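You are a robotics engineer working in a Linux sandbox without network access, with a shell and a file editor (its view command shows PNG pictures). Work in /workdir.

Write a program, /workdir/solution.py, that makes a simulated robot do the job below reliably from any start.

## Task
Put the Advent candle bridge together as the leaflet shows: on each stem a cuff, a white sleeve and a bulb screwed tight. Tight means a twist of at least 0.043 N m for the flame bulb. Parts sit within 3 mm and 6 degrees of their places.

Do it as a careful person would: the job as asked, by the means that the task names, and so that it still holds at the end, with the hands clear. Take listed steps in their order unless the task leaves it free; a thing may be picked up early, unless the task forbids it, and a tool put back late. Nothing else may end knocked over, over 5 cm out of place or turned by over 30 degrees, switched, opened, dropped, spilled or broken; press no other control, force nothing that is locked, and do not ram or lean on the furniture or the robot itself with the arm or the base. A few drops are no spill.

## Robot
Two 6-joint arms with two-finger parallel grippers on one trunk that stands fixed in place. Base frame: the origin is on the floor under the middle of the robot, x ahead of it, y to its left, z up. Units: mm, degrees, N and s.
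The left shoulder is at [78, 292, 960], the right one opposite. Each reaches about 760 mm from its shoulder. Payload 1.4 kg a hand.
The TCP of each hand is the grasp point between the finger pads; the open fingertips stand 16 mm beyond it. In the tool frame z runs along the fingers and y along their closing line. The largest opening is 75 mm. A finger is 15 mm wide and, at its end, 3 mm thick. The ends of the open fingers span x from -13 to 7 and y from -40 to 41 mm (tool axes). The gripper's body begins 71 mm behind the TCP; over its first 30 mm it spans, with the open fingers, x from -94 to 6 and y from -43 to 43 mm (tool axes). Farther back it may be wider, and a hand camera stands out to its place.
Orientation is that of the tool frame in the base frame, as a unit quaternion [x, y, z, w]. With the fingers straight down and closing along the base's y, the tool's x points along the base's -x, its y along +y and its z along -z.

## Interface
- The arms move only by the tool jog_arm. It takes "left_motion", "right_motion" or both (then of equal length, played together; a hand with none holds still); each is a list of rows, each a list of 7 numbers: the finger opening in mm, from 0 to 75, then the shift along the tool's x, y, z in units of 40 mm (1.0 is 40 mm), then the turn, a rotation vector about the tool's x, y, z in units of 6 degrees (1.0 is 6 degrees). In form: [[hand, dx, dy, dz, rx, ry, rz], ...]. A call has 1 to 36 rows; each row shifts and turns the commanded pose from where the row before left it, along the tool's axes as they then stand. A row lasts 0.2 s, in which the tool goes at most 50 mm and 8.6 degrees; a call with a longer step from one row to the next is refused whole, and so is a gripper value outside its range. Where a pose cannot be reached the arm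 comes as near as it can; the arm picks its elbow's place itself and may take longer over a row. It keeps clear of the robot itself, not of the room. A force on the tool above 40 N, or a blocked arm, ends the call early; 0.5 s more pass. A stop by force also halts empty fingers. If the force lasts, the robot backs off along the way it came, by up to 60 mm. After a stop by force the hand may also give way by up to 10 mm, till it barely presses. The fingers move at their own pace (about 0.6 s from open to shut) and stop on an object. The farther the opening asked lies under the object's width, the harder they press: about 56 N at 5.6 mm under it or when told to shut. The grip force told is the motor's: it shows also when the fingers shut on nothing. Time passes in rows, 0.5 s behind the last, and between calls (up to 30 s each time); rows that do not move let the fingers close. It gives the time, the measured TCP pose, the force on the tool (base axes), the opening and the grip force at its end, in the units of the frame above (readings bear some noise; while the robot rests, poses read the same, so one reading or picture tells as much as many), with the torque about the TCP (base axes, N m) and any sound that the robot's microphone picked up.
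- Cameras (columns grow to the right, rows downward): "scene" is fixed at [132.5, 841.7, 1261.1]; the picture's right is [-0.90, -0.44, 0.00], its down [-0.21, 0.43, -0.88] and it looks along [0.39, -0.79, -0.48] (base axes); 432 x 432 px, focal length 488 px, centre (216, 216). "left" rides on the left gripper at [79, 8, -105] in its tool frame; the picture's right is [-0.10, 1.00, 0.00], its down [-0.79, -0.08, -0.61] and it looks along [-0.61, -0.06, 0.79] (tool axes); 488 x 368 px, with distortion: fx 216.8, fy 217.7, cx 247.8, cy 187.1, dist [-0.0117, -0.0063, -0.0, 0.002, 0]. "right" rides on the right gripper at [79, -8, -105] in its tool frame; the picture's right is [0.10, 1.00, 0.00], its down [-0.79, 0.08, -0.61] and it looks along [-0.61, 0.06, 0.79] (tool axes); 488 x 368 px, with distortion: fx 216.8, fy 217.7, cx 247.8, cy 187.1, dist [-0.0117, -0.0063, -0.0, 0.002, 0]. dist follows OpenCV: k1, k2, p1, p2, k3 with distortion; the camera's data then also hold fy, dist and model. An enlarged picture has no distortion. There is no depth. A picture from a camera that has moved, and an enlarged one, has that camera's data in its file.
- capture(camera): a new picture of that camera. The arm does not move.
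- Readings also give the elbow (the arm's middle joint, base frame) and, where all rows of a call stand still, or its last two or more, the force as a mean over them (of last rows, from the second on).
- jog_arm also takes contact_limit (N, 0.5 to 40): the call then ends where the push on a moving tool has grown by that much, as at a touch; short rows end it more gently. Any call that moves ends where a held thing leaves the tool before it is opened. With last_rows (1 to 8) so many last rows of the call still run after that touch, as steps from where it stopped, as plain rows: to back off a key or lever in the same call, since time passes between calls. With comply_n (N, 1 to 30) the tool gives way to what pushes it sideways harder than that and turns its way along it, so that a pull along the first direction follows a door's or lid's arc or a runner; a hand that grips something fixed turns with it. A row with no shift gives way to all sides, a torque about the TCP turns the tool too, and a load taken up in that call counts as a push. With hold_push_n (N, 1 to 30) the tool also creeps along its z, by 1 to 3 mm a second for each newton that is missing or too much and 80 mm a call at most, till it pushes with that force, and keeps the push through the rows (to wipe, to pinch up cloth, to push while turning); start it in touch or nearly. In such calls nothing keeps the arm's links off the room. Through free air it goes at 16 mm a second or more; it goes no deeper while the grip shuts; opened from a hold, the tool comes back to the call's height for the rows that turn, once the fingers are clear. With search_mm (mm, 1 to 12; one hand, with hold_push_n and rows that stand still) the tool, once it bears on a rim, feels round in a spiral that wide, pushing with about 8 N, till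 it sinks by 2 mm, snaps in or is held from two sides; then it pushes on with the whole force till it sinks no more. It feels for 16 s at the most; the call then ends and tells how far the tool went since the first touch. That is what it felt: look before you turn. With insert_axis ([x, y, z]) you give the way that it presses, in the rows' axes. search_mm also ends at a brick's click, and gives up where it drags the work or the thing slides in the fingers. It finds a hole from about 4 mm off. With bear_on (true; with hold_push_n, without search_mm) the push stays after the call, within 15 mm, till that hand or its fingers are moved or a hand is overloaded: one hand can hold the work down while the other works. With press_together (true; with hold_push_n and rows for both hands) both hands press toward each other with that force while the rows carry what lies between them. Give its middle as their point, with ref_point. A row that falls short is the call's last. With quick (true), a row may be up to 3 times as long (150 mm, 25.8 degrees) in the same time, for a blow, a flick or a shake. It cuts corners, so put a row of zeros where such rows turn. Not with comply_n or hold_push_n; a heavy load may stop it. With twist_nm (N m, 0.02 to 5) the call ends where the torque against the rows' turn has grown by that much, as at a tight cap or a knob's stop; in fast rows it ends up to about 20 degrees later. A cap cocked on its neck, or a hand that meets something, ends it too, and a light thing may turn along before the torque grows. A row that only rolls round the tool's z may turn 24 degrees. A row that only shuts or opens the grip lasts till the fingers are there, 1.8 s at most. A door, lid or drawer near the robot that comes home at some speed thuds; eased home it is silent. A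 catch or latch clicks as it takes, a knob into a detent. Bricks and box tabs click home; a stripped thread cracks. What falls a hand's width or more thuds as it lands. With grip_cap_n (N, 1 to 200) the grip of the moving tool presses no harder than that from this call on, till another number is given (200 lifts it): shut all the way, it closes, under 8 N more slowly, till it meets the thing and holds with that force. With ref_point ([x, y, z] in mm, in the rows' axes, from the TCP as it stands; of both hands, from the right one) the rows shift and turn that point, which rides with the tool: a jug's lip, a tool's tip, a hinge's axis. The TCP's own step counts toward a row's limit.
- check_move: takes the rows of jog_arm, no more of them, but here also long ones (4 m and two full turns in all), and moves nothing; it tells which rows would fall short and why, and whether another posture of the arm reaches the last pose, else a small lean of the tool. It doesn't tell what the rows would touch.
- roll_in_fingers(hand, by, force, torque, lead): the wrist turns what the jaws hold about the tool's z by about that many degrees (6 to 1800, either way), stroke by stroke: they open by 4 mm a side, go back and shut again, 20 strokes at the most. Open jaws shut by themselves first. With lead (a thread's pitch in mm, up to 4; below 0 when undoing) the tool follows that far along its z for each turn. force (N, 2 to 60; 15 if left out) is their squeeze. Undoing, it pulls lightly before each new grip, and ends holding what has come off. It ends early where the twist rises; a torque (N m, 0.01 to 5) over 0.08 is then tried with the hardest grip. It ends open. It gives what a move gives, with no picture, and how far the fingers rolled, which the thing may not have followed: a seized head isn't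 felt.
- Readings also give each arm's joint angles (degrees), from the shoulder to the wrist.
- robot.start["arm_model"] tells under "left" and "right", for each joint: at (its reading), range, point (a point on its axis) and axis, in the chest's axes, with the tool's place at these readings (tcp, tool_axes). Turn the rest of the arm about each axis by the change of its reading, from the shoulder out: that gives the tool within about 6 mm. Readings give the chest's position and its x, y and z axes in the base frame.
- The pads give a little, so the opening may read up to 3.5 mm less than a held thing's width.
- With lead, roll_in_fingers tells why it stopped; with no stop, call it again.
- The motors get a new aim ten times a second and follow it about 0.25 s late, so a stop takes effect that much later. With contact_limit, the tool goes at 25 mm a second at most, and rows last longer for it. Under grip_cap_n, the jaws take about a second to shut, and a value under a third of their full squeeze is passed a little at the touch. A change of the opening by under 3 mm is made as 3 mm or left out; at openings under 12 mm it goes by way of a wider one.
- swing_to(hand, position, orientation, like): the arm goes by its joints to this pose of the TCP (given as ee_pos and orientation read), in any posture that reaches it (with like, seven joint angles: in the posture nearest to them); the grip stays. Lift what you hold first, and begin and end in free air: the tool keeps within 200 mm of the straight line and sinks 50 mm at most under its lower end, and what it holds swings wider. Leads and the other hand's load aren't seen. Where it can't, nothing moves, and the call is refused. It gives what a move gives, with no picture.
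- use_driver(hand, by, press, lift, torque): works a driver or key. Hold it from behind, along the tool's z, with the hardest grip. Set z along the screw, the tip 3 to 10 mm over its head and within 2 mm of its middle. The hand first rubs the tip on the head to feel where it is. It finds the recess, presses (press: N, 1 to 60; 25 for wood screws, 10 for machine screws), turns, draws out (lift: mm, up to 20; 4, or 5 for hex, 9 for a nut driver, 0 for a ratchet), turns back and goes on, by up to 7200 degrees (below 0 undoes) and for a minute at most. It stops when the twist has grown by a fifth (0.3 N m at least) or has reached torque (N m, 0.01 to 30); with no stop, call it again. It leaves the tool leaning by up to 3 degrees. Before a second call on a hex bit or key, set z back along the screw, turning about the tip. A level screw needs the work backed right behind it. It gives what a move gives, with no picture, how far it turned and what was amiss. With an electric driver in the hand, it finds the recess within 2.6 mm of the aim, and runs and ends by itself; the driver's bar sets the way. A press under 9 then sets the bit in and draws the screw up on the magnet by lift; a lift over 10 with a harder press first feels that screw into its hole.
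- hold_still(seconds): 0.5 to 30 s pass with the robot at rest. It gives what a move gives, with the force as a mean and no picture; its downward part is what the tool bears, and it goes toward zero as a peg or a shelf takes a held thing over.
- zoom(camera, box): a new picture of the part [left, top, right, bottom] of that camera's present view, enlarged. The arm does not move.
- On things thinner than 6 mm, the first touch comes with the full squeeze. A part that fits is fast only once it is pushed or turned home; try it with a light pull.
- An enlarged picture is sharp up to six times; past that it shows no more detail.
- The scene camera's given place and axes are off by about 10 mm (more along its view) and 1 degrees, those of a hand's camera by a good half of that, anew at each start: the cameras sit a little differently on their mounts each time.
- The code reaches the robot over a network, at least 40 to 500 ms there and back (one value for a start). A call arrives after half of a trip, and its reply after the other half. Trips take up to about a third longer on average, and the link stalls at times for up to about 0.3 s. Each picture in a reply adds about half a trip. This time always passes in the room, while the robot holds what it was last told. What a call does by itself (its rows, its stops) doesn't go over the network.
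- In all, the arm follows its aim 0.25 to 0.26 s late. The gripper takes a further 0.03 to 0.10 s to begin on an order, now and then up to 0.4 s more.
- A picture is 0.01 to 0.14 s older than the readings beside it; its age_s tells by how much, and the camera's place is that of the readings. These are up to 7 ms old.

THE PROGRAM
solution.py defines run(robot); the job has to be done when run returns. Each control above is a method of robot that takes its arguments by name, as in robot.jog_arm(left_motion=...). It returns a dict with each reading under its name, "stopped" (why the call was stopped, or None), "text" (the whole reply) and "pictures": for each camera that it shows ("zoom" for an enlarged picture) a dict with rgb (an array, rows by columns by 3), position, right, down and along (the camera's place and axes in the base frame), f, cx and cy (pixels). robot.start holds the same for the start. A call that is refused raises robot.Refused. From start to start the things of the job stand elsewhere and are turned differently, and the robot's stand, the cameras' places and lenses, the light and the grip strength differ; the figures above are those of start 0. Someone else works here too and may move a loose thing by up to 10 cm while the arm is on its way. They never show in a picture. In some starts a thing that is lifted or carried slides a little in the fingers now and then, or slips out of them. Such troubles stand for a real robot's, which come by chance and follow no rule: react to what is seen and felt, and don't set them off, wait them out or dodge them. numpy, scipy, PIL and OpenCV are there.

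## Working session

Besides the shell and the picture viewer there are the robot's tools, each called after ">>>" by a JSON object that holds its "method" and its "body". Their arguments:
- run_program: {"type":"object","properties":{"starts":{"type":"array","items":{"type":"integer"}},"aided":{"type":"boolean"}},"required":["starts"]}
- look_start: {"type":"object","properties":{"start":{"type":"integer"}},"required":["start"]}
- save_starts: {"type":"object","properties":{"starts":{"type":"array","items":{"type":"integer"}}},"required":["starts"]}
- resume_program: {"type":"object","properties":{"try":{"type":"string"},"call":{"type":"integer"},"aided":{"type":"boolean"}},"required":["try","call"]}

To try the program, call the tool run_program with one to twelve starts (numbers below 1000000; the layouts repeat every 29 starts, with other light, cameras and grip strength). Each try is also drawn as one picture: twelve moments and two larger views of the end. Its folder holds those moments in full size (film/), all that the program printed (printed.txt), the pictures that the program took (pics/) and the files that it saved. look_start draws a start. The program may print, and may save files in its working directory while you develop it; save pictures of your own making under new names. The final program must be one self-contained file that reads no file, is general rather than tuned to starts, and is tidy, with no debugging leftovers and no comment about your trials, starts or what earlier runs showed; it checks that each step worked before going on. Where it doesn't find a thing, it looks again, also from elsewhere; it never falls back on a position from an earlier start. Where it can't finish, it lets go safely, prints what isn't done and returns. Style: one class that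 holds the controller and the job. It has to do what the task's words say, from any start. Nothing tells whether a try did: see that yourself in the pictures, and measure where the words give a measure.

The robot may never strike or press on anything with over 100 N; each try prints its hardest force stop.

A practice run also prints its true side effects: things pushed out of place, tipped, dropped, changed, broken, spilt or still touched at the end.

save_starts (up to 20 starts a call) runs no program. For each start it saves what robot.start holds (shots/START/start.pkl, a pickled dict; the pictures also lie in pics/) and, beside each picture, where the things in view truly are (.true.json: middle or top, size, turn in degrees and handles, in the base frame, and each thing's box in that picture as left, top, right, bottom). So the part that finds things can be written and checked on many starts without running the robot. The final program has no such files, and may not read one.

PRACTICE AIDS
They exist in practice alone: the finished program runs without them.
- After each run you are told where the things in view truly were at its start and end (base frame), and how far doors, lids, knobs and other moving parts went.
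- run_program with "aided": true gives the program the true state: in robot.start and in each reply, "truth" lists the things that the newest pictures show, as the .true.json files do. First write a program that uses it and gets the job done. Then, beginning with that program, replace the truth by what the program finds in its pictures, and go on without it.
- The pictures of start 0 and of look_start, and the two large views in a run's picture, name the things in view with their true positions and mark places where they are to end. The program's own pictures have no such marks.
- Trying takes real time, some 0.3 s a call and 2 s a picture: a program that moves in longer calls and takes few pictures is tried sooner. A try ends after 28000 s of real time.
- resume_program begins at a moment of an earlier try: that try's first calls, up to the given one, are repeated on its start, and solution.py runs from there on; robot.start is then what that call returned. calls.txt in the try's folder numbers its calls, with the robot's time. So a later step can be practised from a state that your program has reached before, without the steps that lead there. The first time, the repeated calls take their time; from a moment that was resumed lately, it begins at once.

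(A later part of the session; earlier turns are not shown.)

```bash
cd /workdir && cat src/j_look.py && cat src/i_move.py
```

```text
    # -------------------------------------------------------------- looking

    def snap(self, arm, box=None):
        """A view through the hand's camera, or enlarged from a box of it."""
        if box is None:
            reply = self.robot.capture(camera=arm.name)
        else:
            reply = self.robot.zoom(camera=arm.name, box=[int(edge) for edge in box])
        self.reply = {**self.reply, **reply}
        return self.view_from(arm, reply['pictures']['zoom' if box else arm.name])

    def close_up(self, view, point):
        """An enlarged view of a point, from where a wide one was just taken."""
        half = np.array([96, 72])
        middle = project(view, place(inverse(view.camera) @ shift(point)))
        middle = np.clip(middle, half, view.rgb.shape[1::-1] - half).round()
        return self.snap(view.arm, [*middle - half, *middle + half])

    def look(self, arm):
        """Takes a view, and corrects the hand's pose by the base and the boards in it."""
        view = self.snap(arm)
        self.loosen(self.base, 0.4)
        if not self.base_lost and not self.locate(view) and view.misfits:
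            for mark in view.misfits:
                self.loosen(mark, 8)
            self.locate(view)
        view.moved = view.misfits
        if self.base_lost or any(mark is self.base for mark in view.moved):
            self.base_lost = True
            self.find_base(view)
        elif view.moved:
            self.locate(view, besides([mark for mark in self.marks if mark.shape], *view.moved))
        arm.stray = inverse(self.arm_poses(arm, view.q)[6]) @ view.tool
        return view

    def watch(self, arm):
        """Looks before a step at the base, making sure of the base and of what the hand holds."""
        if arm.held and not self.grips(arm, KINDS[arm.held.kind].radius):
            raise RuntimeError(f'the {KINDS[arm.held.kind].name} has slipped out')
        view = self.look(arm)
        if self.base_lost:
            raise RuntimeError('the base is not where it was')
        if arm.held:
            self.fit_held(self.close_up(view, place(view.tool @ arm.held.grip)))
        return view

    def fit_held(self, view):
        """Corrects the grip by a view. The pads centre a part, but it may slide and tilt between them."""
        held = view.arm.held
        body, from_tool = KINDS[held.kind].shape, inverse(view.camera) @ view.tool
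        others, axis = self.in_the_way(view, but=body), axis_of(held.taken)
        centred = shift(place(held.taken) * [1, 0, 1]) @ turn(Y, np.degrees(np.arctan2(axis[0], axis[2])))
        fits = []
        for slide, pitch, aside in SLIPS:
            start = shift(PAD) @ turn(Y, pitch) @ shift(-PAD) @ centred @ shift(slide * Z) @ turn(X, aside)

            def scenes(x):
                return [(view, [(body, from_tool @ stirred(start, x))] + others, [0])]

            spread = np.array([2, 2, 2, 4, 4] if aside else [2, 0.6, 2, 2, 4])
            x, _, edges = fit(scenes, np.zeros(5), np.zeros(5), np.diag(spread ** -2.0), False)
            grip, quality = stirred(start, x), sharpness(view, edges[0])
            change = norm(place(grip) - place(held.taken)) / 100 + norm(axis_of(grip) - axis) / 3.5
            fits.append((quality - change, quality, grip))
            if fits[0][1] > (0.6 if held.kind == 'bulb' else 0.5):
                break
        _, held.quality, grip = max(fits, key=first)
        if held.quality > 0.4:
            held.grip = grip

    def survey(self):
        """Looks over the table with both hands, learns the arms' errors and finds the things."""
        views = []
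        for arm in self.arms:
            for station in SURVEY:
                self.travel(arm, posted(arm, station))
                if arm.opening == 75:
                    self.locate(self.snap(arm, [130, 100, 360, 273]), [], fingers=True)
                    self.grip(arm, 0)
                views.append(self.snap(arm))
        views.sort(key=lambda view: -view.colours['red'].sum())
        if not any(self.find_base(view) for view in views[:6]):
            raise RuntimeError('the base is not to be seen')
        for view in views:
            if view.colours['red'].sum() > 3000:
                self.locate(view)
        for _ in range(2):
            self.find_boards([view for view in views if view.located])
            for view in views:
                self.locate(view)
            self.tell_boards([view for view in views if view.located])
        views = [view for view in views if view.located]
        self.map_table(views)
        self.find_parts(views)

    def search(self, point):
        """Looks again from one place after another, nearest to a point first, till nothing is missing."""
        change = ((0, 0, 30, 0, 0), (70, -40, 30, -25, 0), (30, 50, 30, 25, 0))[self.searches % 3]
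        outlooks = [(arm, posted(arm, station)) for arm in self.arms for station in np.add(SURVEY, change)]
        outlooks.sort(key=lambda outlook: norm(place(outlook[1] @ shift([-60, 0, 200])) - point))
        views = []
        for arm, pose in outlooks:
            boards_known = all(mark.shape for mark in self.boards)
            if boards_known and not self.base_lost and not any(map(self.missing, KINDS)):
                return
            if np.isinf(self.rate(arm, pose[None], (0,))):
                continue
            self.travel(arm, pose, 0)
            view = self.look(arm)
            if not self.base_lost:
                views.append(view)
                if not boards_known:
                    self.find_boards(views)
                    self.tell_boards(views)
                if self.task and self.missing(self.task[0]) and not self.seated(*self.task):
                    shown, height = self.sighting(view, *self.task)
                    if shown > 1.5:
                        self.note(*self.task, height)
                self.find_parts(views[-3:])
        self.searches += 1

    def review(self, arm, target):
        """Corrects the loose parts round the target by a close look, and tells if that is still there."""
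        view, point = self.watch(arm), place(target.pose)
        for mark in besides(view.moved, self.base):
            if norm(place(self.pose_of(mark)) - point) < 200:
                mark.shape = None
                self.parts = [part for part in self.parts if norm(place(part.pose) - place(self.pose_of(mark))) > 200]
                raise RuntimeError('a board is not where it was')
        for part in [part for part in self.parts if norm(place(part.pose) - point) < 110]:
            views = [view, self.close_up(view, point)] if part is target else [view]
            found = self.best_fit(views, part.kind, part.pose, 8)
            if found.merit > 1.1 and (part is target or norm(place(found.pose) - place(part.pose)) < 5):
                part.pose = found.pose
            elif part is target or (found.merit < 0.7 and found.edges[0].amount > 20):
                self.parts = besides(self.parts, part)
        self.find_parts([view], (point[0] - 150, point[0] + 150, point[1] - 150, point[1] + 150))
        return any(part is target for part in self.parts)

    def sighting(self, view, kind, stem):
        """How well a view shows a part of this kind on the stem, and at what height."""
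        size, others = KINDS[kind], self.in_the_way(view, but=self.seated(kind, stem))

        def scenes(x):
            return [(view, [(size.shape, inverse(view.camera) @ stirred(self.on_stem(stem, 0), x))] + others, [0])]

        fits = []
        for height in np.arange(size.seat, size.half - size.depth + 3, THREAD):
            x = np.array([0, 0, height, 0, 0], float)
            x, _, edges = fit(scenes, x, x, np.diag(np.array([0.7, 0.7, 2, 2, 2]) ** -2.0), False)
            fits.append((merit(scenes(x[None]), edges), x[2]))
        return fits[0] if kind != 'bulb' and fits[0][0] > max(fits)[0] - 0.3 else max(fits)

    def note(self, kind, stem, height):
        """Takes down that a part is on a stem at this height."""
        self.mounted.append(Record(kind=kind, stem=stem, height=height, pose=self.on_stem(stem, height),
                                   seen=False, done=False, turns=0, twists=[]))

    def confirm(self, part, highest):
        """Makes sure that a part is on its stem, and tells if it is no higher than that.

        What the hand doesn't see well from where it is, is looked at from the side."""
        arm = self.at_work()
        best = self.sighting(self.watch(arm), part.kind, part.stem)
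        for other, pose in self.viewpoints(arm, part):
            if best[0] > 1.35 and best[1] < highest:
                break
            self.travel(other, pose, 60)
            seen = self.sighting(self.watch(other), part.kind, part.stem)
            best = seen if seen[0] > 1.35 else max(best, seen)
        if best[0] < 1.2:
            self.mounted = besides(self.mounted, part)
            raise RuntimeError(f'the {KINDS[part.kind].name} is not on its stem')
        part.seen, part.height, part.pose = True, best[1], self.on_stem(part.stem, best[1])
        return part.height < highest

    def in_socket(self, arm, stem, sunk):
        """Whether the held bulb stands in its socket, the hand having sunk that far below the rim.

        From above the camera sees if it is centred; from the side only the sinking tells."""
        view, held = self.watch(arm), arm.held
        point = place(view.tool @ held.grip @ shift(-18 * Z))
        miss = point - place(self.on_stem(stem, KINDS['bulb'].seat + THREAD - 18))
        across = norm(np.cross(miss, unit(point - place(view.camera))))
        if from_top(held.grip):
            return across < 1.7 and held.quality > 0.47
        return sunk > 3.6 and across < 2.8 and norm(miss) < 6

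    # -------------------------------------------------------------- moving

    def anchor(self, arm):
        """Gives the arm its aim outright, since that drifts over many rows."""
        pose = arm.mount @ links(arm.aim)[6]
        self.reply = self.robot.swing_to(hand=arm.name, position=place(pose).tolist(),
                                         like=list(self.reply[arm.name + '_joint angles']),
                                         orientation=Rotation.from_matrix(pose[:3, :3]).as_quat().tolist())

    def send(self, arm, aims, **options):
        """Plays joint aims as rows of the tool."""
        if not np.isfinite(aims).all():
            raise RuntimeError('a pose is out of reach')
        rows = []
        for aim in aims:
            step = twist(inverse(links(arm.aim)[6]) @ links(aim)[6])
            count = int(max(norm(step[:3]) / 42, norm(step[3:]) / 7.6)) + 1
            poses = links(np.linspace(arm.aim, aim, count + 1))[6]
            rows += (twist(inverse(poses[:-1]) @ poses[1:]) / np.repeat([40, 6], 3)).tolist()
            arm.aim = aim
        for k in range(0, len(rows), 36):
            motion = [[float(arm.opening), *row] for row in rows[k:k + 36]]
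            self.reply = self.robot.jog_arm(**{arm.name + '_motion': motion}, **options)
            if self.reply['stopped']:
                arm.aim = self.readings(arm)
                raise RuntimeError(self.reply['stopped'])

    def follow(self, arm, path, rest=0):
        """Leads the joints along a path, each aim being ahead by as much as its joint will trail."""
        reached, ways = self.joints(arm), [np.zeros(6)]
        for q in path:
            moves = abs(q - reached) > 0.07
            ways.append(np.where(moves, np.sign(q - reached), ways[-1]))
            reached = np.where(moves, q, reached)
        load = torques(np.nan_to_num(path), [(6, arm.load, (0, 0, 0))])
        torque = torques(np.nan_to_num(path)) + load
        trail = ways[1:] * (PLAY + FRICTION[0] + FRICTION[1] * abs(torque))
        aims = path + trail - SAG[0] - SAG[1] * torque - load / STIFFNESS
        self.send(arm, [*aims] + [aims[-1]] * rest)

    def trace(self, arm, poses, rest=0):
        self.follow(arm, self.solve(arm, poses @ inverse(arm.stray)), rest)

    def slide(self, arm, pose, step=18):
        """Moves the tool to a pose in a straight line."""
        start = self.tool(arm)
        way = twist(inverse(start) @ pose)
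        shares = np.linspace(0, 1, int(max(norm(way[:3]) / step, norm(way[3:]) / 5)) + 2)[1:]
        self.trace(arm, start @ nudge(shares[:, None] * way))

    def settle(self, arm, pose, tolerance=1.4):
        """Slides to a pose, and tries again while the tool has stopped too far from it."""
        for _ in range(4):
            self.slide(arm, pose)
            if norm(place(pose) - place(self.tool(arm))) < tolerance:
                break

    def travel(self, arm, pose, opening=None):
        """Takes the tool to a pose on a clear way, the other arm being parked."""
        for other in self.arms:
            if other is not arm and not other.parked:
                self.park(other)
        path = self.route(arm, self.joints(arm), self.solve(arm, pose))
        arm.stray, arm.parked = np.eye(4), False
        arm.opening = arm.opening if opening is None else opening
        self.follow(arm, path)
        self.anchor(arm)

    def park(self, arm, station=PARKING):
        arm.stray = np.eye(4)
        self.follow(arm, self.route(arm, self.joints(arm), self.solve(arm, posted(arm, station))))
        arm.parked = True

    def grip(self, arm, opening, force=200):
        arm.opening = opening
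        self.send(arm, [arm.aim], grip_cap_n=force)

    def grips(self, arm, radius):
        """Whether the fingers have stopped on something of that radius."""
        return -5 < self.reply[arm.name + '_opening'] - 2 * radius < 2.5

    def bear(self, arm, load):
        """Takes up a load (kg) or hands it back, the tool staying where it is."""
        change = torques(self.joints(arm), [(6, load - arm.load, (0, 0, 0))]) / STIFFNESS
        arm.load = load
        self.send(arm, np.linspace(arm.aim, arm.aim - change, 5)[1:])

    def circle_down(self, arm, pose, depth):
        """Lowers the tool from a pose in a narrowing spiral, so that a held part finds its way in."""
        k = np.arange(24)
        radius = np.interp(k, [0, 3, 23], [0, 3.5, 0.3])
        spiral = np.column_stack([radius * np.cos(k * np.pi / 3), radius * np.sin(k * np.pi / 3), -depth * k / 23])
        self.trace(arm, shift(spiral) @ pose)

    def rise(self, arm, height):
        """Lifts the tool straight up, by that much if the arm can."""
        poses = lifted(self.tool(arm), np.linspace(height, 0, 7))
        self.slide(arm, poses[np.argmax(leeway(self.solve(arm, poses)) > 0.5)])
```

```bash
cd /workdir && cat src/d_room.py && cat dev/rep.py && cat dev/ib0.py && cat dev/t7.py && cat dev/ed.py
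```

```text
# ------------------------------------------------------------------ keeping clear

def block(pose, half):
    """An obstacle: a box with these half sizes, or a cylinder (radius, half length)."""
    return Record(into=inverse(pose), half=np.array(half, float), centre=place(pose), radius=norm(np.array(half)))


def blocks_of(body, pose):
    """The pieces of a body as obstacles."""
    return [block(pose @ shift(solid.centre), np.ptp(solid.corners, axis=0)[(len(solid.corners) > 8):] / 2)
            for solid in body.solids if solid.colour != 'hole']


def stand(front, width):
    """The leaflet, which leans back from its lower edge."""
    return block(front @ turn(Y, 22) @ shift([100, 0, 160]), (100, width / 2, 160))


ROBOT_BEAM = block(shift([40, 0, 838]), (135, 430, 62))


def distance(obstacles, points):
    """How far the points are from the nearest obstacle; below 0 inside one."""
    flat = np.reshape(points, (-1, 3))
    least = np.full(len(flat), 99.0)
    for obstacle in obstacles:
        near = np.flatnonzero((abs(flat - obstacle.centre) < obstacle.radius + 99).all(1))
        local = abs(carry(obstacle.into, flat[near]))
        if len(obstacle.half) == 2:
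            local = np.column_stack([norm(local[:, :2]), local[:, 2]])
        beyond = local - obstacle.half
        least[near] = np.minimum(least[near], norm(np.maximum(beyond, 0)) + np.minimum(beyond.max(1), 0))
    return least.reshape(np.shape(points)[:-1])


def finger_balls():
    """Balls (x, y, z, radius) that fill a finger, y counting outward from its pad."""
    heights, *measures = np.array(FINGER)[::-1].T
    balls = []
    for z in (12.8, 8, 2, -5, -13, -22, -33, -46):
        back, front, thick = (np.interp(z, heights, values) for values in measures)
        count = int((back - front - thick) / max(thick, 5)) + 2
        balls += [(x, thick / 2, z, thick / 2 + (12.8 - z) / 20)
                  for x in np.linspace(front + thick / 2, back - thick / 2, count)]
    return np.array(balls)


FINGER_BALLS = finger_balls()
FINGERTIP = np.array([1, 0, 14.2])
# With some room to spare: the gripper's body, its motor, the camera and its bracket ...
HAND_BALLS = np.array([(x, y, -78, 26) for x in (-77, -44, -11) for y in (-42, -14, 14, 42)]
                      + [(-44, 0, z, 38) for z in (-115, -150, -185)]
                      + [(88, y, -118, 23) for y in (-9, 9)] + [(x, 0, -125, 18) for x in (5, 30, 55)], float)
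# ... and, by link, the forearm and the wrist.
ARM_BALLS = ((2, np.array([(x, 0, 60, 50) for x in (90, 145, 195, 245)], float)),
             (3, np.array([(x, 0, -74, 42) for x in (-50, 50)], float)))


def part_balls(kind):
    """Balls that fill a part."""
    if kind in CUFFS:
        return np.c_[post(13, 0, 0)[:28:3], np.full(10, 8)]
    size = KINDS[kind]
    return np.array([(0, 0, z, size.radius) for z in np.linspace(5 - size.half, size.half - 5, 6)])


def grasps(kind, pose):
    """The ways to take a part: tool poses, the part's pose in each, openings and costs."""
    size, axis = KINDS[kind], axis_of(pose)
    if kind in CUFFS or abs(axis[2]) > 0.7:
        azimuth, lean, depth, more = combos(range(-180, 180, 10), range(-20, 51, 10),
                                            (7, 5.5, 4) if kind in CUFFS else (12,), (13, 8))
        tool = tool_at(np.zeros(3), azimuth, lean)
        across = tool[:, :3, 1]
        tool = turn(unit(np.cross(axis, across)), np.degrees(np.arcsin(across @ axis))) @ tool
        offset, skew = np.full(len(lean), 0.0 if kind in CUFFS else 20.0 * np.sign(axis[2])), 0 * lean
        cost = abs(lean - 15) / 60 + abs(across @ axis) * 3
    else:
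        way, skew, lean, depth, offset, more = combos(
            (0, 180), (0, -20, 20, -40, 40, -55, 55), range(-40, 51, 5), (7, 5.5, 4),
            (-5, -10) if kind == 'bulb' else (-18, 0, 18), (11, 7))
        tool = tool_at(np.zeros(3), heading(axis) + way + skew, lean)
        cost = abs(skew) / 10 + (offset == -10) * 0.5
    across = np.radians(abs(skew))
    opening = np.minimum(2 * size.radius / np.cos(across) + 14 * np.tan(across) + more, 75)
    spot = FINGERTIP + np.column_stack([np.clip(lean / 12, -2, 3) - 0.39 * depth, 0 * depth, -depth])
    held_at = place(pose) + offset[:, None] * axis
    # A part that lies askew turns into line as the fingers shut.
    grips = shift(spot) @ inverse(turn(Z, -skew) @ tool) @ shift(-held_at) @ pose
    cost += np.maximum(7 - depth, 0) ** 2 / 4 + (more < 10) * 1.2
    return Record(poses=shift(held_at) @ tool @ shift(-spot), grips=grips, openings=opening, costs=cost,
                  askew=abs(skew) > 30)


def from_top(grip):
    """Whether the camera looks at the upper end of a part that is held in this way."""
    return axis_of(grip)[0] > 0


def posted(arm, station):
    x, y, z, azimuth, lean = station
    return tool_at([x, y * arm.side, z], azimuth * arm.side, lean)


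def detour(now, poses):
    """What it costs to get from the tool's pose now, if given, to above each of the poses."""
    if now is None:
        return 0
    way = twist(inverse(now) @ lifted(poses, LIFT))
    return norm(way[:, 3:]) / 20 + norm(way[:, :3]) / 30


def fingertips(azimuth, lean, roll):
    """Tool poses in which the lowest point of the shut fingers is at the origin."""
    tools = tool_at(np.zeros(3), azimuth, lean) @ turn(Z, roll) @ shift(-FINGERTIP)
    balls = np.vstack([FINGER_BALLS, FINGER_BALLS * [1, -1, 1, 1]])
    return lifted(tools, (balls[:, 3] - carry(tools, balls[:, :3])[..., 2]).max(-1))

from off import *
import os
import functools
@functools.cache
def shots(run): return pickle.load(open(f'/workdir/runs/{run}/shots.pkl','rb'))
def thaw(run,shot):
    import copy
    st=copy.deepcopy(shot['state']);J=job()
    J.base_lost=False
    for k in set(st)-{'parts','mounted','shapes','arms'}: setattr(J,k,st[k])
    J.parts=[Record(**p) for p in st['parts']];J.mounted=[Record(**p) for p in st['mounted']]
    for m,k in zip(J.marks,st['shapes']): m.shape=([BASE,SLAB,None]+BOARDS)[k]
    J.arms=[Record(**{**a,'held':a['held'] and Record(**a['held'])}) for a in st['arms']]
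    f=sorted([p for p in glob.glob(f"/workdir/runs/{run}/pics/*.png") if "scene" not in p],key=lambda f:int(os.path.basename(f).split('_')[0]));S=[s['n'] for s in shots(run)];f=f[2+S.index(shot['n'])];pic=dict(shot['pic'],rgb=cv2.imread(f)[...,::-1].copy())
    arm=J.arms[shot['arm']=='right'];return J,arm,pic
def at(run,n): return thaw(run,[s for s in shots(run) if s['n']==n][0])
# insert checks: collect the wide + zoom shots of each in_socket call
from rep import *
import re
def cases():
    for r in sorted(glob.glob('/workdir/runs/02[6-9]_*')+glob.glob('/workdir/runs/03*')):
        run=os.path.basename(r)
        if not os.path.exists(r+'/log.txt'): continue
        L=open(r+'/log.txt').read().split('\n')
        for i,l in enumerate(L):
            if 'MOUNT bulb' in l: az=float(l.split()[6]);stem=int(l.split()[3])
            if 'INSERT bulb' in l:
                v=[np.array(x.split(),float) for x in re.findall(r'\[([^]]*)\]',l)];w=l.split()
                if len(v)<3: continue
                fell=w[5]=='True' and any('not on its stem' in x for x in L[i:i+9])
                yield Record(run=run,n=int(w[0]),lean=int(w[4]),said=w[5]=='True',tool=v[0],miss=v[1],true=v[2],tilt=int(re.search(r' t(\d+)',l).group(1)),az=az,stem=stem,fell=fell,q=float(L[i-1].split()[2]))
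if __name__=='__main__':
    C=list(cases());print(len(C))
    for c in C: R=turn(Z,-c.az)[:3,:3];c.m=R@c.miss;c.t=R@c.true;c.tl=R@c.tool
    for top in (0,1):
        G=[c for c in C if (c.lean<0)==top and c.true[2]==23 and c.tilt<2]
        print('top',top,'clean in',len(G),'said',sum(c.said for c in G),'miss mean',np.mean([c.m for c in G],0),'sd',np.std([c.m for c in G],0),'max side',max(abs(c.m[1]) for c in G).round(1),'tool',np.mean([c.tl for c in G],0),np.std([c.tl for c in G],0))
        for c in C:
            if (c.lean<0)==top and not(c.true[2]==23 and c.tilt<2 and c.said): print('  ',c.run[2:],c.n,c.lean,c.said,'FELL' if c.fell else '','q',c.q,'tool',c.tl.round(1),'miss',c.m.round(1),'true',c.t.round(0),c.tilt)
from rep import *
print(len(shots('025_start2')))
for r in sorted(glob.glob('/workdir/runs/025_*')):
    run=os.path.basename(r)
    L=open(r+'/log.txt').read().split('\n')
    for i,l in enumerate(L):
        if 'SET DOWN' in l:
            n=int(l.split()[0]);S=[s for s in shots(run) if s['n']<=n][-1]
            J,arm,pic=thaw(run,S)
            if not arm.held: arm=J.holding()
            if not arm: continue
            t=time.time();p=J.resting_place(arm,J.task[1]);h=arm.held
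            a=axis_of(h.grip)
            if p is None: print(run,n,h.kind,'NONE');continue
            print(run,n,h.kind,'griplean %d'%np.degrees(np.arctan2(-a[0],-a[2])),'tool',place(p),'slope',round(slope(-axis_of(p))),'part slope',round(slope(axis_of(p@h.grip))),'z',place(p@h.grip)[2].round(1),round(time.time()-t,1),'| was',L[i+1][:80])
import glob
def sub(old,new):
    hits=[f for f in sorted(glob.glob('/workdir/src/*.py')) if old in open(f).read()]
    assert len(hits)==1 and open(hits[0]).read().count(old)==1,(old[:70],hits)
    s=open(hits[0]).read();open(hits[0],'w').write(s.replace(old,new))
def method(name,new):
    """replaces a whole method (or removes it if new is empty)"""
    import re
    for f in sorted(glob.glob('/workdir/src/*.py')):
        s=open(f).read();m=re.search(r'^    def %s\(.*?(?=^    def |^    # ---|^\S|\Z)'%name,s,re.S|re.M)
        if m:
            tail=m.group(0)[len(m.group(0).rstrip()):]
            open(f,'w').write(s[:m.start()]+(new.strip('\n')+tail if new else '')+s[m.end():]);return
    raise KeyError(name)
```

```bash
cd /workdir && cat src/a_head.py | sed -n 1,196p
```

```text
"""Puts the Advent candle bridge together: a cuff, a sleeve and a tight bulb on each of its stems.

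Units are mm, degrees, N and s. Poses are 4 x 4 matrices, and most helpers also take stacks of
them. The hand cameras find everything by fitting known shapes to the edges in their pictures;
the base and the boards double as targets from which the errors of the arms are learnt.
"""
from itertools import product
from operator import itemgetter
from types import SimpleNamespace as Record

import cv2
import numpy as np
from scipy.linalg import block_diag
from scipy.ndimage import gaussian_filter1d
from scipy.spatial import ConvexHull
from scipy.spatial.transform import Rotation

X, Y, Z = np.eye(3)
TABLE = 740.0
first = itemgetter(0)


# ------------------------------------------------------------------ poses

def norm(v):
    return np.linalg.norm(v, axis=-1)


def unit(v):
    return v / (norm(v)[..., None] + 1e-12)


def shift(v):
    v = np.asarray(v, float)
    pose = np.tile(np.eye(4), v.shape[:-1] + (1, 1))
    pose[..., :3, 3] = v
    return pose


def turn(axis, angle=1.0):
    """The rotation by the vector axis * angle."""
    v = np.radians(np.asarray(angle, float)[..., None] * axis)
    pose = shift(0 * v)
    pose[..., :3, :3] = Rotation.from_rotvec(v.reshape(-1, 3)).as_matrix().reshape(v.shape + (3,))
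    return pose


def nudge(v):
    """The pose given by a shift and a rotation vector."""
    return shift(v[..., :3]) @ turn(v[..., 3:])


def stirred(pose, x):
    """The pose, shifted by three numbers and tilted about its own x and y by two more."""
    return shift(x[..., :3]) @ pose @ turn(x[..., 3:] @ [X, Y])


def twist(pose):
    """The shift and the rotation vector of a pose."""
    v = Rotation.from_matrix(pose[..., :3, :3].reshape(-1, 3, 3)).as_rotvec()
    return np.concatenate([place(pose), np.degrees(v).reshape(place(pose).shape)], -1)


def lifted(pose, height):
    return shift(np.multiply.outer(height, Z)) @ pose


def inverse(pose):
    return np.linalg.inv(pose)


def place(pose):
    return pose[..., :3, 3]


def axis_of(pose):
    return pose[..., :3, 2]


def carry(pose, points):
    return points @ np.swapaxes(pose[..., :3, :3], -1, -2) + place(pose)[..., None, :]


def heading(v):
    return np.degrees(np.arctan2(v[..., 1], v[..., 0]))


def slope(v):
    """The angle of a direction from straight up."""
    return np.degrees(np.arctan2(norm(v[..., :2]), v[..., 2]))


def wrap(angle, period=360):
    return (angle + period / 2) % period - period / 2


def along(point, direction):
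    """A pose at the point with its z in that direction and its y level."""
    return shift(point) @ turn(Z, heading(direction)) @ turn(Y, slope(direction))


def on_table(spot):
    """The pose of a thing that stands on the table at (x, y, turn)."""
    spot = np.asarray(spot, float)
    return shift(spot * [1, 1, 0] + TABLE * Z) @ turn(Z, spot[..., 2])


def tool_at(point, azimuth, lean):
    """A tool that points down and leans towards the azimuth, its camera on the underside."""
    return shift(point) @ turn(Z, azimuth) @ turn(Y, 180 - np.asarray(lean))


def combos(*ranges):
    return [a.ravel().astype(float) for a in np.meshgrid(*ranges, indexing='ij')]


def besides(things, *unwanted):
    return [thing for thing in things if all(thing is not other for other in unwanted)]


# ------------------------------------------------------------------ arms

LOW = np.array([-148, -88, 24, -88, -88, -118.0])
HIGH = np.array([148, 118, 175, 88, 88, 118.0])
JOINT_AXES = (Z, Y, Y, Y, X, Z)
JOINT_ZEROS = (0, 0, -90, -90, 0, 0)
LINKS = shift([(0, 0, 0), (20, 0, 0), (0, 0, 264), (245, 0, 60), (0, 0, -74), (0, 0, 0)])
FLANGE = turn(Y, 180) @ shift([44, 0, 166.3])
MASSES = ((1, 1.47, (0, 0, 132)), (2, 1.0, (122, 0, 30)), (3, 0.47, (0, 0, -74)),
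          (4, 0.4, (0, 0, -31)), (5, 0.6, (-9, 0, -81)))
# What may be wrong with an arm: joint offsets, sag per N m, play, its mount, the camera's mount.
ARM_DOUBT = np.array([1.5, 1.5, 1.5, 3, 3, 3, 0.01, 0.1, 0.1, 0.3, 0.8, 0.8] + [0.15] * 6
                     + [10, 6, 6, 0.4, 0.8, 0.1] + [6, 6, 6, 0.5, 0.5, 0.5])
POSE_DOUBT = np.array([1, 1, 1, 0.15, 0.15, 0.15])
# How each joint trails its aim: by friction and by sag, both of which grow with its torque.
FRICTION = np.array([[0.27, 0.2, 0.15, 0.34, 0.42, 0.37], [0, 0.075, 0.055, 0.1, 0.36, 0]])
SAG = np.array([[0, 0.06, 0.05, 0, 0, 0], [0, 0.01, 0, 0.06, 0.22, 0]])
PLAY = np.array([0.14, 0.05, 0, 0.02, 0.05, 0.04])      # by which a joint trails its own reading
STIFFNESS = np.radians([80, 80, 80, 10, 10, 10])


def links(q):
    """The poses of the six links and of the tool, from the arm's mount."""
    poses = [np.eye(4)]
    for j in range(6):
        poses.append(poses[-1] @ LINKS[j] @ turn(JOINT_AXES[j], q[..., j] + JOINT_ZEROS[j]))
    return poses[1:] + [poses[-1] @ FLANGE]


def joints_for(pose):
    """The joint angles for a tool pose from the arm's mount; nan where it is out of reach."""
    wrist = pose @ inverse(FLANGE)
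    centre = place(wrist)
    yaw = heading(centre)
    m = turn(Z, -yaw) @ wrist
    pitch = np.arctan2(m[..., 0, 2], m[..., 2, 2])
    r, z = norm(centre[..., :2]) + 74 * np.sin(pitch) - 20, centre[..., 2] + 74 * np.cos(pitch)
    upper, fore = 264, np.hypot(245, 60)
    cosine = (r * r + z * z - upper ** 2 - fore ** 2) / (2 * upper * fore)
    bend = np.arccos(np.where(abs(cosine) <= 1, cosine, np.nan))
    shoulder = np.arctan2(r, z) - np.arctan2(fore * np.sin(bend), upper + fore * np.cos(bend))
    elbow = bend + np.arctan2(60, 245)
    return wrap(np.degrees(np.stack([
        np.radians(yaw), shoulder, elbow, pitch - shoulder - elbow + np.pi,
        -np.arcsin(np.clip(m[..., 1, 2], -1, 1)), np.arctan2(m[..., 1, 0], m[..., 1, 1])], -1)))


def leeway(q):
    """How far the joints are from their nearest limit."""
    return np.nan_to_num(np.minimum(q - LOW, HIGH - q).min(-1), nan=-99)


def torques(q, masses=MASSES):
    """The torque that the weight of the masses (link, kg, centre) puts on each joint."""
    poses = links(q)
    torque = np.zeros(q.shape)
    for link, mass, centre in masses:
        point = place(poses[link] @ shift(centre))
        for j in range(min(link, 5) + 1):
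            lever = np.cross(poses[j][..., :3, :3] @ JOINT_AXES[j], point - place(poses[j]))
            torque[..., j] -= mass * 9.81e-3 * lever[..., 2]
    return torque


def joint_errors(torque, errors):
    return errors[..., :6] + errors[..., 6:12] * torque + errors[..., 12:18] * np.tanh(torque / 0.05)


def jacobian(q):
    """The tool's shift and turn per degree of each joint."""
    poses = links(q)
    axes = np.array([pose[:3, :3] @ axis for pose, axis in zip(poses, JOINT_AXES)])
    levers = place(poses[6]) - place(np.array(poses[:6]))
    return np.hstack([np.radians(np.cross(axes, levers)), axes]).T
```

```bash
cd /workdir && cat src/b_shapes.py && cat src/f_model.py && cat dev/debug.py
```

```text
# ------------------------------------------------------------------ shapes

def box(length, width, bottom, top, x=0.0, y=0.0):
    return np.array(list(product((x - length / 2, x + length / 2),
                                 (y - width / 2, y + width / 2), (bottom, top))))


def lathe(profile, x=0.0, y=0.0):
    angles = np.arange(28) * np.pi / 14
    return np.array([(x + 1.004 * r * np.cos(a), y + 1.004 * r * np.sin(a), z)
                     for r, z in profile for a in angles])


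def post(radius, bottom, top, x=0.0, y=0.0):
    return lathe([(radius, bottom), (radius, top)], x, y)


def mouth(radius, z, x=0.0, y=0.0):
    """The rim of a hole, as a very flat disc."""
    return 'hole', post(radius, z - 0.03, z + 0.03, x, y)


def shape(pieces, spacing):
    """A body of convex pieces (colour, corners), with samples along all their edges."""
    solids, rows = [], []
    for index, (colour, corners) in enumerate(pieces):
        hull = ConvexHull(corners)
        centre = (corners.min(0) + corners.max(0)) / 2
        solids.append(Record(colour=colour, corners=corners[hull.vertices], centre=centre,
                             radius=norm(corners - centre).max(),
                             planes=np.unique(hull.equations.round(5), axis=0)))
        for face, corner in product(range(len(hull.simplices)), range(3)):
            other = hull.neighbors[face, corner]
            one, two = hull.equations[[face, other]]
            if other > face and one[:3] @ two[:3] < 0.99999:
                a, b = corners[np.delete(hull.simplices[face], corner)]
                count = max(1, round(norm(b - a) / spacing))
                rows += [np.r_[a + (b - a) * (k + 0.5) / count, unit(b - a), one, two, index,
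                               min(spacing, norm(b - a))] for k in range(count)]
    rows = np.array(rows)
    colours = np.array([solid.colour for solid in solids])[rows[:, 14].astype(int)]
    keep = np.ones(len(rows), bool)
    for index, solid in enumerate(solids):
        inside = (rows[:, :3] @ solid.planes[:, :3].T + solid.planes[:, 3]).max(1) < 0.05
        keep &= ~(inside & (rows[:, 14] != index) & (colours == solid.colour))
    rows = rows[keep]
    return Record(solids=solids, points=rows[:, :3], tangents=rows[:, 3:6], one=rows[:, 6:10],
                  two=rows[:, 10:14], owner=rows[:, 14], lengths=rows[:, 15], colours=colours[keep])


def board(rows=(), way=1):
    return shape([('wood', box(279.4, 209.4, 0, 8))] + [piece for y in rows for piece in (
        ('peg', post(14, 8, 22, -5 * way, y)), mouth(5.7, 22, -5 * way, y),
        ('peg', post(7.5, 8, 24, 90 * way, y)))], 4)


def cuff(colour):
    return shape([(colour, lathe([(17, -7), (20, -4), (20, 4), (17, 7)])),
                  mouth(9.3, 7), mouth(9.3, -7)], 2)


def finger(side, sections):
    """The corners of a finger between sections (z, back, front, thickness), from its pad."""
    return np.array([(x, side * y, z) for z, back, front, thick in sections
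                     for x in (back, front) for y in (0, thick)])


STEM_TOPS = np.array([(62.0 * k, 0, 155.0 - 20 * abs(k)) for k in range(-2, 3)])
STEM_LENGTH = 85
STEM_RADIUS = 7.8
BASE_MASS = 0.87
BASE = shape([('red', box(323, 79, 0, 12.3))]
             + [('red', box(309.3 - 124 * k, 59.2, (12.3, 30, 50)[k], 30 + 20 * k)) for k in range(3)]
             + [piece for x, _, z in STEM_TOPS for piece in (
                 ('steel', post(STEM_RADIUS, z - STEM_LENGTH, z - 11.4, x)),
                 ('black', post(7.75, z - 11.4, z, x)), mouth(5.3, z, x))], 4)
STEMS = Record(solids=BASE.solids[4:])
SLAB = board()
BOARDS = [board(rows, way) for rows in ((-62, 0, 62), (-37, 37)) for way in (1, -1)]
FINGER = ((14.2, 6.7, -4.8, 2.8), (-13.2, 7, -26.4, 7.55), (-30, 7.2, -46, 14.4), (-58, 7, -94, 28))
FINGERS = [shape([('finger', finger(side, FINGER[k:k + 2])) for k in range(3)], 2) for side in (-1, 1)]
GRIPPER = shape([('gripper', box(104, 96, -101, -66, -43))], 50)
SLEEVE = shape([('white', post(11, -35, 35)), mouth(8.9, 35), mouth(8.9, -35)], 2)
BULB = shape([('bulb', lathe([(8.22, -16.5), (8.5, -1.3), (4.95, 16.8), (1.14, 26.5)])),
              ('steel', lathe([(2.5, -25.3), (4.6, -23.2), (4.6, -16.5)]))], 2)
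# The kinds of part in the leaflet's order, each about its middle, z along its axis (to a bulb's tip).
# From the top of a stem, seat is where its middle belongs, depth how far the hand leads its lower end.
KINDS = {
    'green': Record(name='green cuff', shape=cuff('green'), half=7, radius=20, stems=(0, 4, 2),
                    seat=-78, depth=40, squeeze=45),
    'gold': Record(name='gold cuff', shape=cuff('gold'), half=7, radius=20, stems=(1, 3),
                   seat=-78, depth=40, squeeze=45),
    'white': Record(name='sleeve', shape=SLEEVE, half=35, radius=11, stems=(0, 4, 1, 3, 2),
                    seat=-36, depth=40, squeeze=22),
    'bulb': Record(name='bulb', shape=BULB, half=26.5, radius=8.5, stems=(0, 4, 1, 3, 2),
                   seat=17, depth=4, squeeze=22),
}
CUFFS = ('green', 'gold')
THREAD = 6      # how far a bulb sinks as it is screwed in
PITCH = 2

    # -------------------------------------------------------------- where things are

    def readings(self, arm):
        """The arm's joint angles, made finer with the reading of the tool's pose."""
        a = self.reply[arm.name + '_joint angles']
        q = np.array([-arm.side * a[0], a[1], a[3], a[4], arm.side * (a[5] - 90), arm.side * a[6]])
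        read = shift(self.reply[arm.name + '_ee_pos'])
        read[:3, :3] = Rotation.from_quat(self.reply[arm.name + '_orientation']).as_matrix()
        own = arm.mount @ links(q)[6]
        miss = np.r_[place(read) - place(own), twist(read @ inverse(own))[3:], np.zeros(6)]
        noise = np.repeat([0.05, 0.035, 0.03], [3, 3, 6])
        slopes = np.vstack([jacobian(q), np.eye(6)])
        return q + np.linalg.lstsq(slopes / noise[:, None], miss / noise, rcond=None)[0]

    def joints(self, arm):
        """The readings, less the play that the last move has left."""
        q = self.readings(arm)
        return q - PLAY * np.tanh((arm.aim - q + SAG[0] + SAG[1] * torques(q)) / 0.1)

    def arm_poses(self, arm, q, state=None):
        """Where the links and the tool truly are at these joint readings."""
        errors = (self.mean if state is None else state)[..., arm.slots]
        mount = arm.mount @ nudge(errors[..., 18:24])
        return [mount @ pose for pose in links(q + joint_errors(torques(q), errors))]

    def tool(self, arm):
        return self.arm_poses(arm, self.joints(arm))[6] @ arm.stray

    def solve(self, arm, pose):
        """The joint readings at which the tool truly has this pose."""
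        errors = self.mean[arm.slots]
        q = joints_for(inverse(arm.mount @ nudge(errors[18:24])) @ pose)
        return q - joint_errors(torques(np.nan_to_num(q)), errors)

    def lens(self, view, state):
        """The camera's true pose on the tool."""
        at = place(view.lens)
        return shift(at) @ nudge(state[..., view.arm.slots][..., 24:]) @ shift(-at) @ view.lens

    def at_work(self):
        """The arm that is not parked."""
        return min(self.arms, key=lambda arm: arm.parked)

    def holding(self):
        return next((arm for arm in self.arms if arm.held), None)

    def pose_of(self, mark):
        return on_table(self.mean[mark.slots])

    def on_stem(self, stem, height):
        return self.pose_of(self.base) @ lifted(shift(STEM_TOPS[stem]), height)

    def seated(self, kind, stem):
        return next((part for part in self.mounted if (part.kind, part.stem) == (kind, stem)), None)

    def loosen(self, mark, doubt, spot=None):
        """Admits that the base or a board may have moved that far, or to about that spot."""
        covariance = np.linalg.inv(self.information)
        covariance[mark.slots, mark.slots] += np.diag([doubt, doubt, doubt / 2.5]) ** 2
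        self.information = np.linalg.inv(covariance)
        if spot is not None:
            self.mean[mark.slots] = spot



# ---- development wrapper (not part of the final program)
import pickle, time, copy, traceback
np.set_printoptions(precision=1, suppress=True, linewidth=220, legacy='1.25')
cv2.setNumThreads(1)
LOG = open('log.txt', 'w'); SHOTS = []


class Counter:
    def __init__(s, robot): s.r = robot; s.n = 0; s.start = robot.start; s.Refused = robot.Refused; s.truth = {}; s.last = robot.start
    def __getattr__(s, name):
        def call(**kw):
            s.n += 1; r = getattr(s.r, name)(**kw); s.last = r
            for l in r['text'].split('\n'):
                if 'heard' in l: print(s.n, 'SOUND', l[:150], file=LOG)
            return r
        return call


def lean_of(grip):
    a = axis_of(grip); return np.degrees(np.arctan2(-a[0], -a[2]))


class Debug(CandleBridge):
    def say(s, *a): print(s.robot.n, *a, file=LOG, flush=True)
    def things(s, name): return [t for t in s.robot.last.get('truth', []) if name in t['name']]
    def true_rel(s, kind, stem):
        """truth of the nearest part of this kind, from the stem's top, in world axes"""
        b = s.things('base'); P = s.things(KINDS[kind].name.split()[-1])
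        if not b or not P: return None
        b = b[0]; yaw = b['yaw'] + 180 * round((s.mean[62] - b['yaw']) / 180)
        top = place(on_table([*b['centre'][:2], yaw]) @ shift(STEM_TOPS[stem])); t = min(P, key=lambda t: norm((t['centre'] - top) * [1, 1, .2]))
        return '%s t%d' % (t['centre'] - top, t['tilt'])
    def state(s):
        c = lambda p: {k: v for k, v in vars(p).items() if k != 'edges'}
        return copy.deepcopy(dict(mean=s.mean, information=s.information.astype(np.float32 if 0 else np.float64), parts=[c(p) for p in s.parts], mounted=[c(p) for p in s.mounted], rim=s.rim, leaflet=s.leaflet, base_lost=s.base_lost, task=s.task, misses=s.misses, searches=s.searches,
            shapes=[[i for i, b in enumerate([BASE, SLAB, None] + BOARDS) if b is m.shape][0] for m in s.marks],
            arms=[{**vars(a), 'held': a.held and c(a.held)} for a in s.arms], reply={k: v for k, v in s.reply.items() if k not in ('pictures', 'text')}))
    def view_from(s, arm, picture):
        SHOTS.append(dict(n=s.robot.n, arm=arm.name, state=s.state(), pic={k: v for k, v in picture.items() if k != 'rgb'}, why=[f.name for f in traceback.extract_stack()[-9:-2]]))
        return super().view_from(arm, picture)
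    def look(s, arm):
        v = super().look(arm); E = getattr(v, 'edges', [])
        s.say('    look', int(v.located), round(share_found(E), 2), int(sum(e.amount for e in E)), 'stray', twist(arm.stray)[:3], 'base', s.mean[60:63], *(['MOVED', [m.slots.start for m in v.moved]] if v.moved else [])); return v
    def fit_held(s, view):
        super().fit_held(view); h = view.arm.held
        s.say('    held', round(h.quality, 2), place(h.grip), 'lean %.1f side %.1f' % (lean_of(h.grip), np.degrees(axis_of(h.grip)[1])), 'taken', place(h.taken), '%.1f' % lean_of(h.taken), 'o', s.reply[view.arm.name + '_opening'])
    def survey(s):
        super().survey(); s.say('SURVEY', s.mean[60:], len(s.parts), [(p.kind, place(p.pose).round().astype(int).tolist(), round(p.merit, 2)) for p in s.parts])
    def base_move(s):
        m = super().base_move(); s.say('BASE', round(s.awkwardness(s.mean[60:63]), 1), m and (m[0].name, m[2], round(s.awkwardness(m[2]), 1))); return m
    def choose(s, parts, stem, arms, now=None):
        g = super().choose(parts, stem, arms, now)
        s.say('  choose', stem, round(g.cost, 1), *((g.arm.name, g.part.kind, place(g.part.pose), 'slope %d head %d' % (slope(axis_of(g.part.pose)), heading(axis_of(g.part.pose))), 'az %d lean %d open %d' % (heading(g.pose[:3, 1]) - 90, np.degrees(np.arcsin(-g.pose[2, 0])), g.opening), ('ASKEW' if g.askew else '') if g.push is None else f'PUSH {g.push}') if g.cost < np.inf else ())); return g
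    def route(s, arm, start, goal):
        p = super().route(arm, start, goal); c = s.clearance(arm, p, s.reply[arm.name + '_opening'], s.obstacles(), arm.held)
        if c.min() < min(5, c[0] - 1, c[-1] - 1): s.say('TIGHT ROUTE', c[0], c.min(), c[-1])
        return p
    def mount(s, arm, stem, way):
        s.say('MOUNT', arm.held.kind, stem, arm.name, 'az', way.azimuth, 'lean %d' % lean_of(way.grip), 'cost', round(way.cost, 1)); super().mount(arm, stem, way)
    def insert(s, arm, stem, touching):
        s.socket = ''; ok = super().insert(arm, stem, touching); k = arm.held.kind
        s.say('  INSERT', k, 'lean %d' % lean_of(arm.held.grip), ok, 'tool', place(s.tool(arm)) - place(touching), s.socket, 'true', s.true_rel(k, stem), 'Fz', s.reply[arm.name + '_force'][2]); return ok
    def watch(s, arm):
        s.view = super().watch(arm); return s.view
    def in_socket(s, arm, stem, sunk):
        ok = super().in_socket(arm, stem, sunk); v = s.view; p = place(v.tool @ arm.held.grip @ shift(-18 * Z)); m = p - place(s.on_stem(stem, 5)); u = unit(p - place(v.camera))
        s.socket = 'miss %s across %.1f along %.1f' % (m, norm(np.cross(m, u)), m @ u); return ok
    def settle(s, arm, pose, tolerance=1.4):
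        super().settle(arm, pose, tolerance); e = place(s.tool(arm)) - place(pose)
        if norm(e) > tolerance: s.say('    unsettled', e)
    def set_down(s, arm, stem): s.say('SET DOWN'); super().set_down(arm, stem); s.say('  at', place(s.parts[-1].pose))
    def sighting(s, view, kind, stem):
        r = super().sighting(view, kind, stem)
        s.say('  SEEN', kind, stem, 'merit %.2f h %.1f' % r, 'true', s.true_rel(kind, stem)); return r
    def turn_bulb(s, arm, poses):
        r = super().turn_bulb(arm, poses); s.felt.append(round(r, 2)); return r
    def screw(s, bulb):
        s.say('SCREW', bulb.stem); s.felt = []
        try: super().screw(bulb)
        finally: s.say('  TWISTS', s.felt, bulb.done)
    def press(s, part): s.say('PRESS', part.kind, part.stem); super().press(part)
    def stroke(s, arm, bulb):
        w = super().stroke(arm, bulb); s.say('    stroke', arm.name, w.lean, w.start, w.end, round(w.cost, 1)); return w
    def recover(s): s.say('RECOVER'); super().recover(); s.say('  missing', [s.missing(k) for k in KINDS], s.base_lost)
    def verdict(s):
        T = [t for c in ('scene', 'left', 'right') for t in s.robot.capture(camera=c).get('truth', [])]
        if not T: return ''
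        s.robot.last = dict(truth=T)
        b = s.things('base')[0]; out = []
        for kind in ('green', 'white', 'bulb'):
            for stem in range(5):
                top = place(on_table([*b['centre'][:2], b['yaw']]) @ shift(STEM_TOPS[stem])) + KINDS[kind].seat * Z
                if not any(norm(t['centre'] - top) < 3 and min(t['tilt'], 180 - t['tilt']) < 4 for t in s.things(KINDS[kind].name.split()[-1])): out.append((kind, stem))
        return f'AMISS {out}' if out else 'ALL SEATED'


def run(robot):
    global print
    say = print; job = Debug(Counter(robot)); t0 = time.time(); c0 = time.process_time(); count = [0]
    def print(*a, **k):
        if k: return say(*a, **k)
        count[0] += 1
        if count[0] < 6 or 'Not' in a[0]: say(job.robot.n, *a[1:] if 'Mis' in a[0] else a)
        say(job.robot.n, '!!', *a, file=LOG, flush=True)
        if sys.exc_info()[0] not in (None, RuntimeError): traceback.print_exc(file=LOG)
    import sys
    try: job.run(); say(job.verdict())
    finally:
        pickle.dump(SHOTS, open('shots.pkl', 'wb')); say('calls', job.robot.n, 'mishaps', count[0], 'wall', int(time.time() - t0), 'cpu', int(time.process_time() - c0))
```

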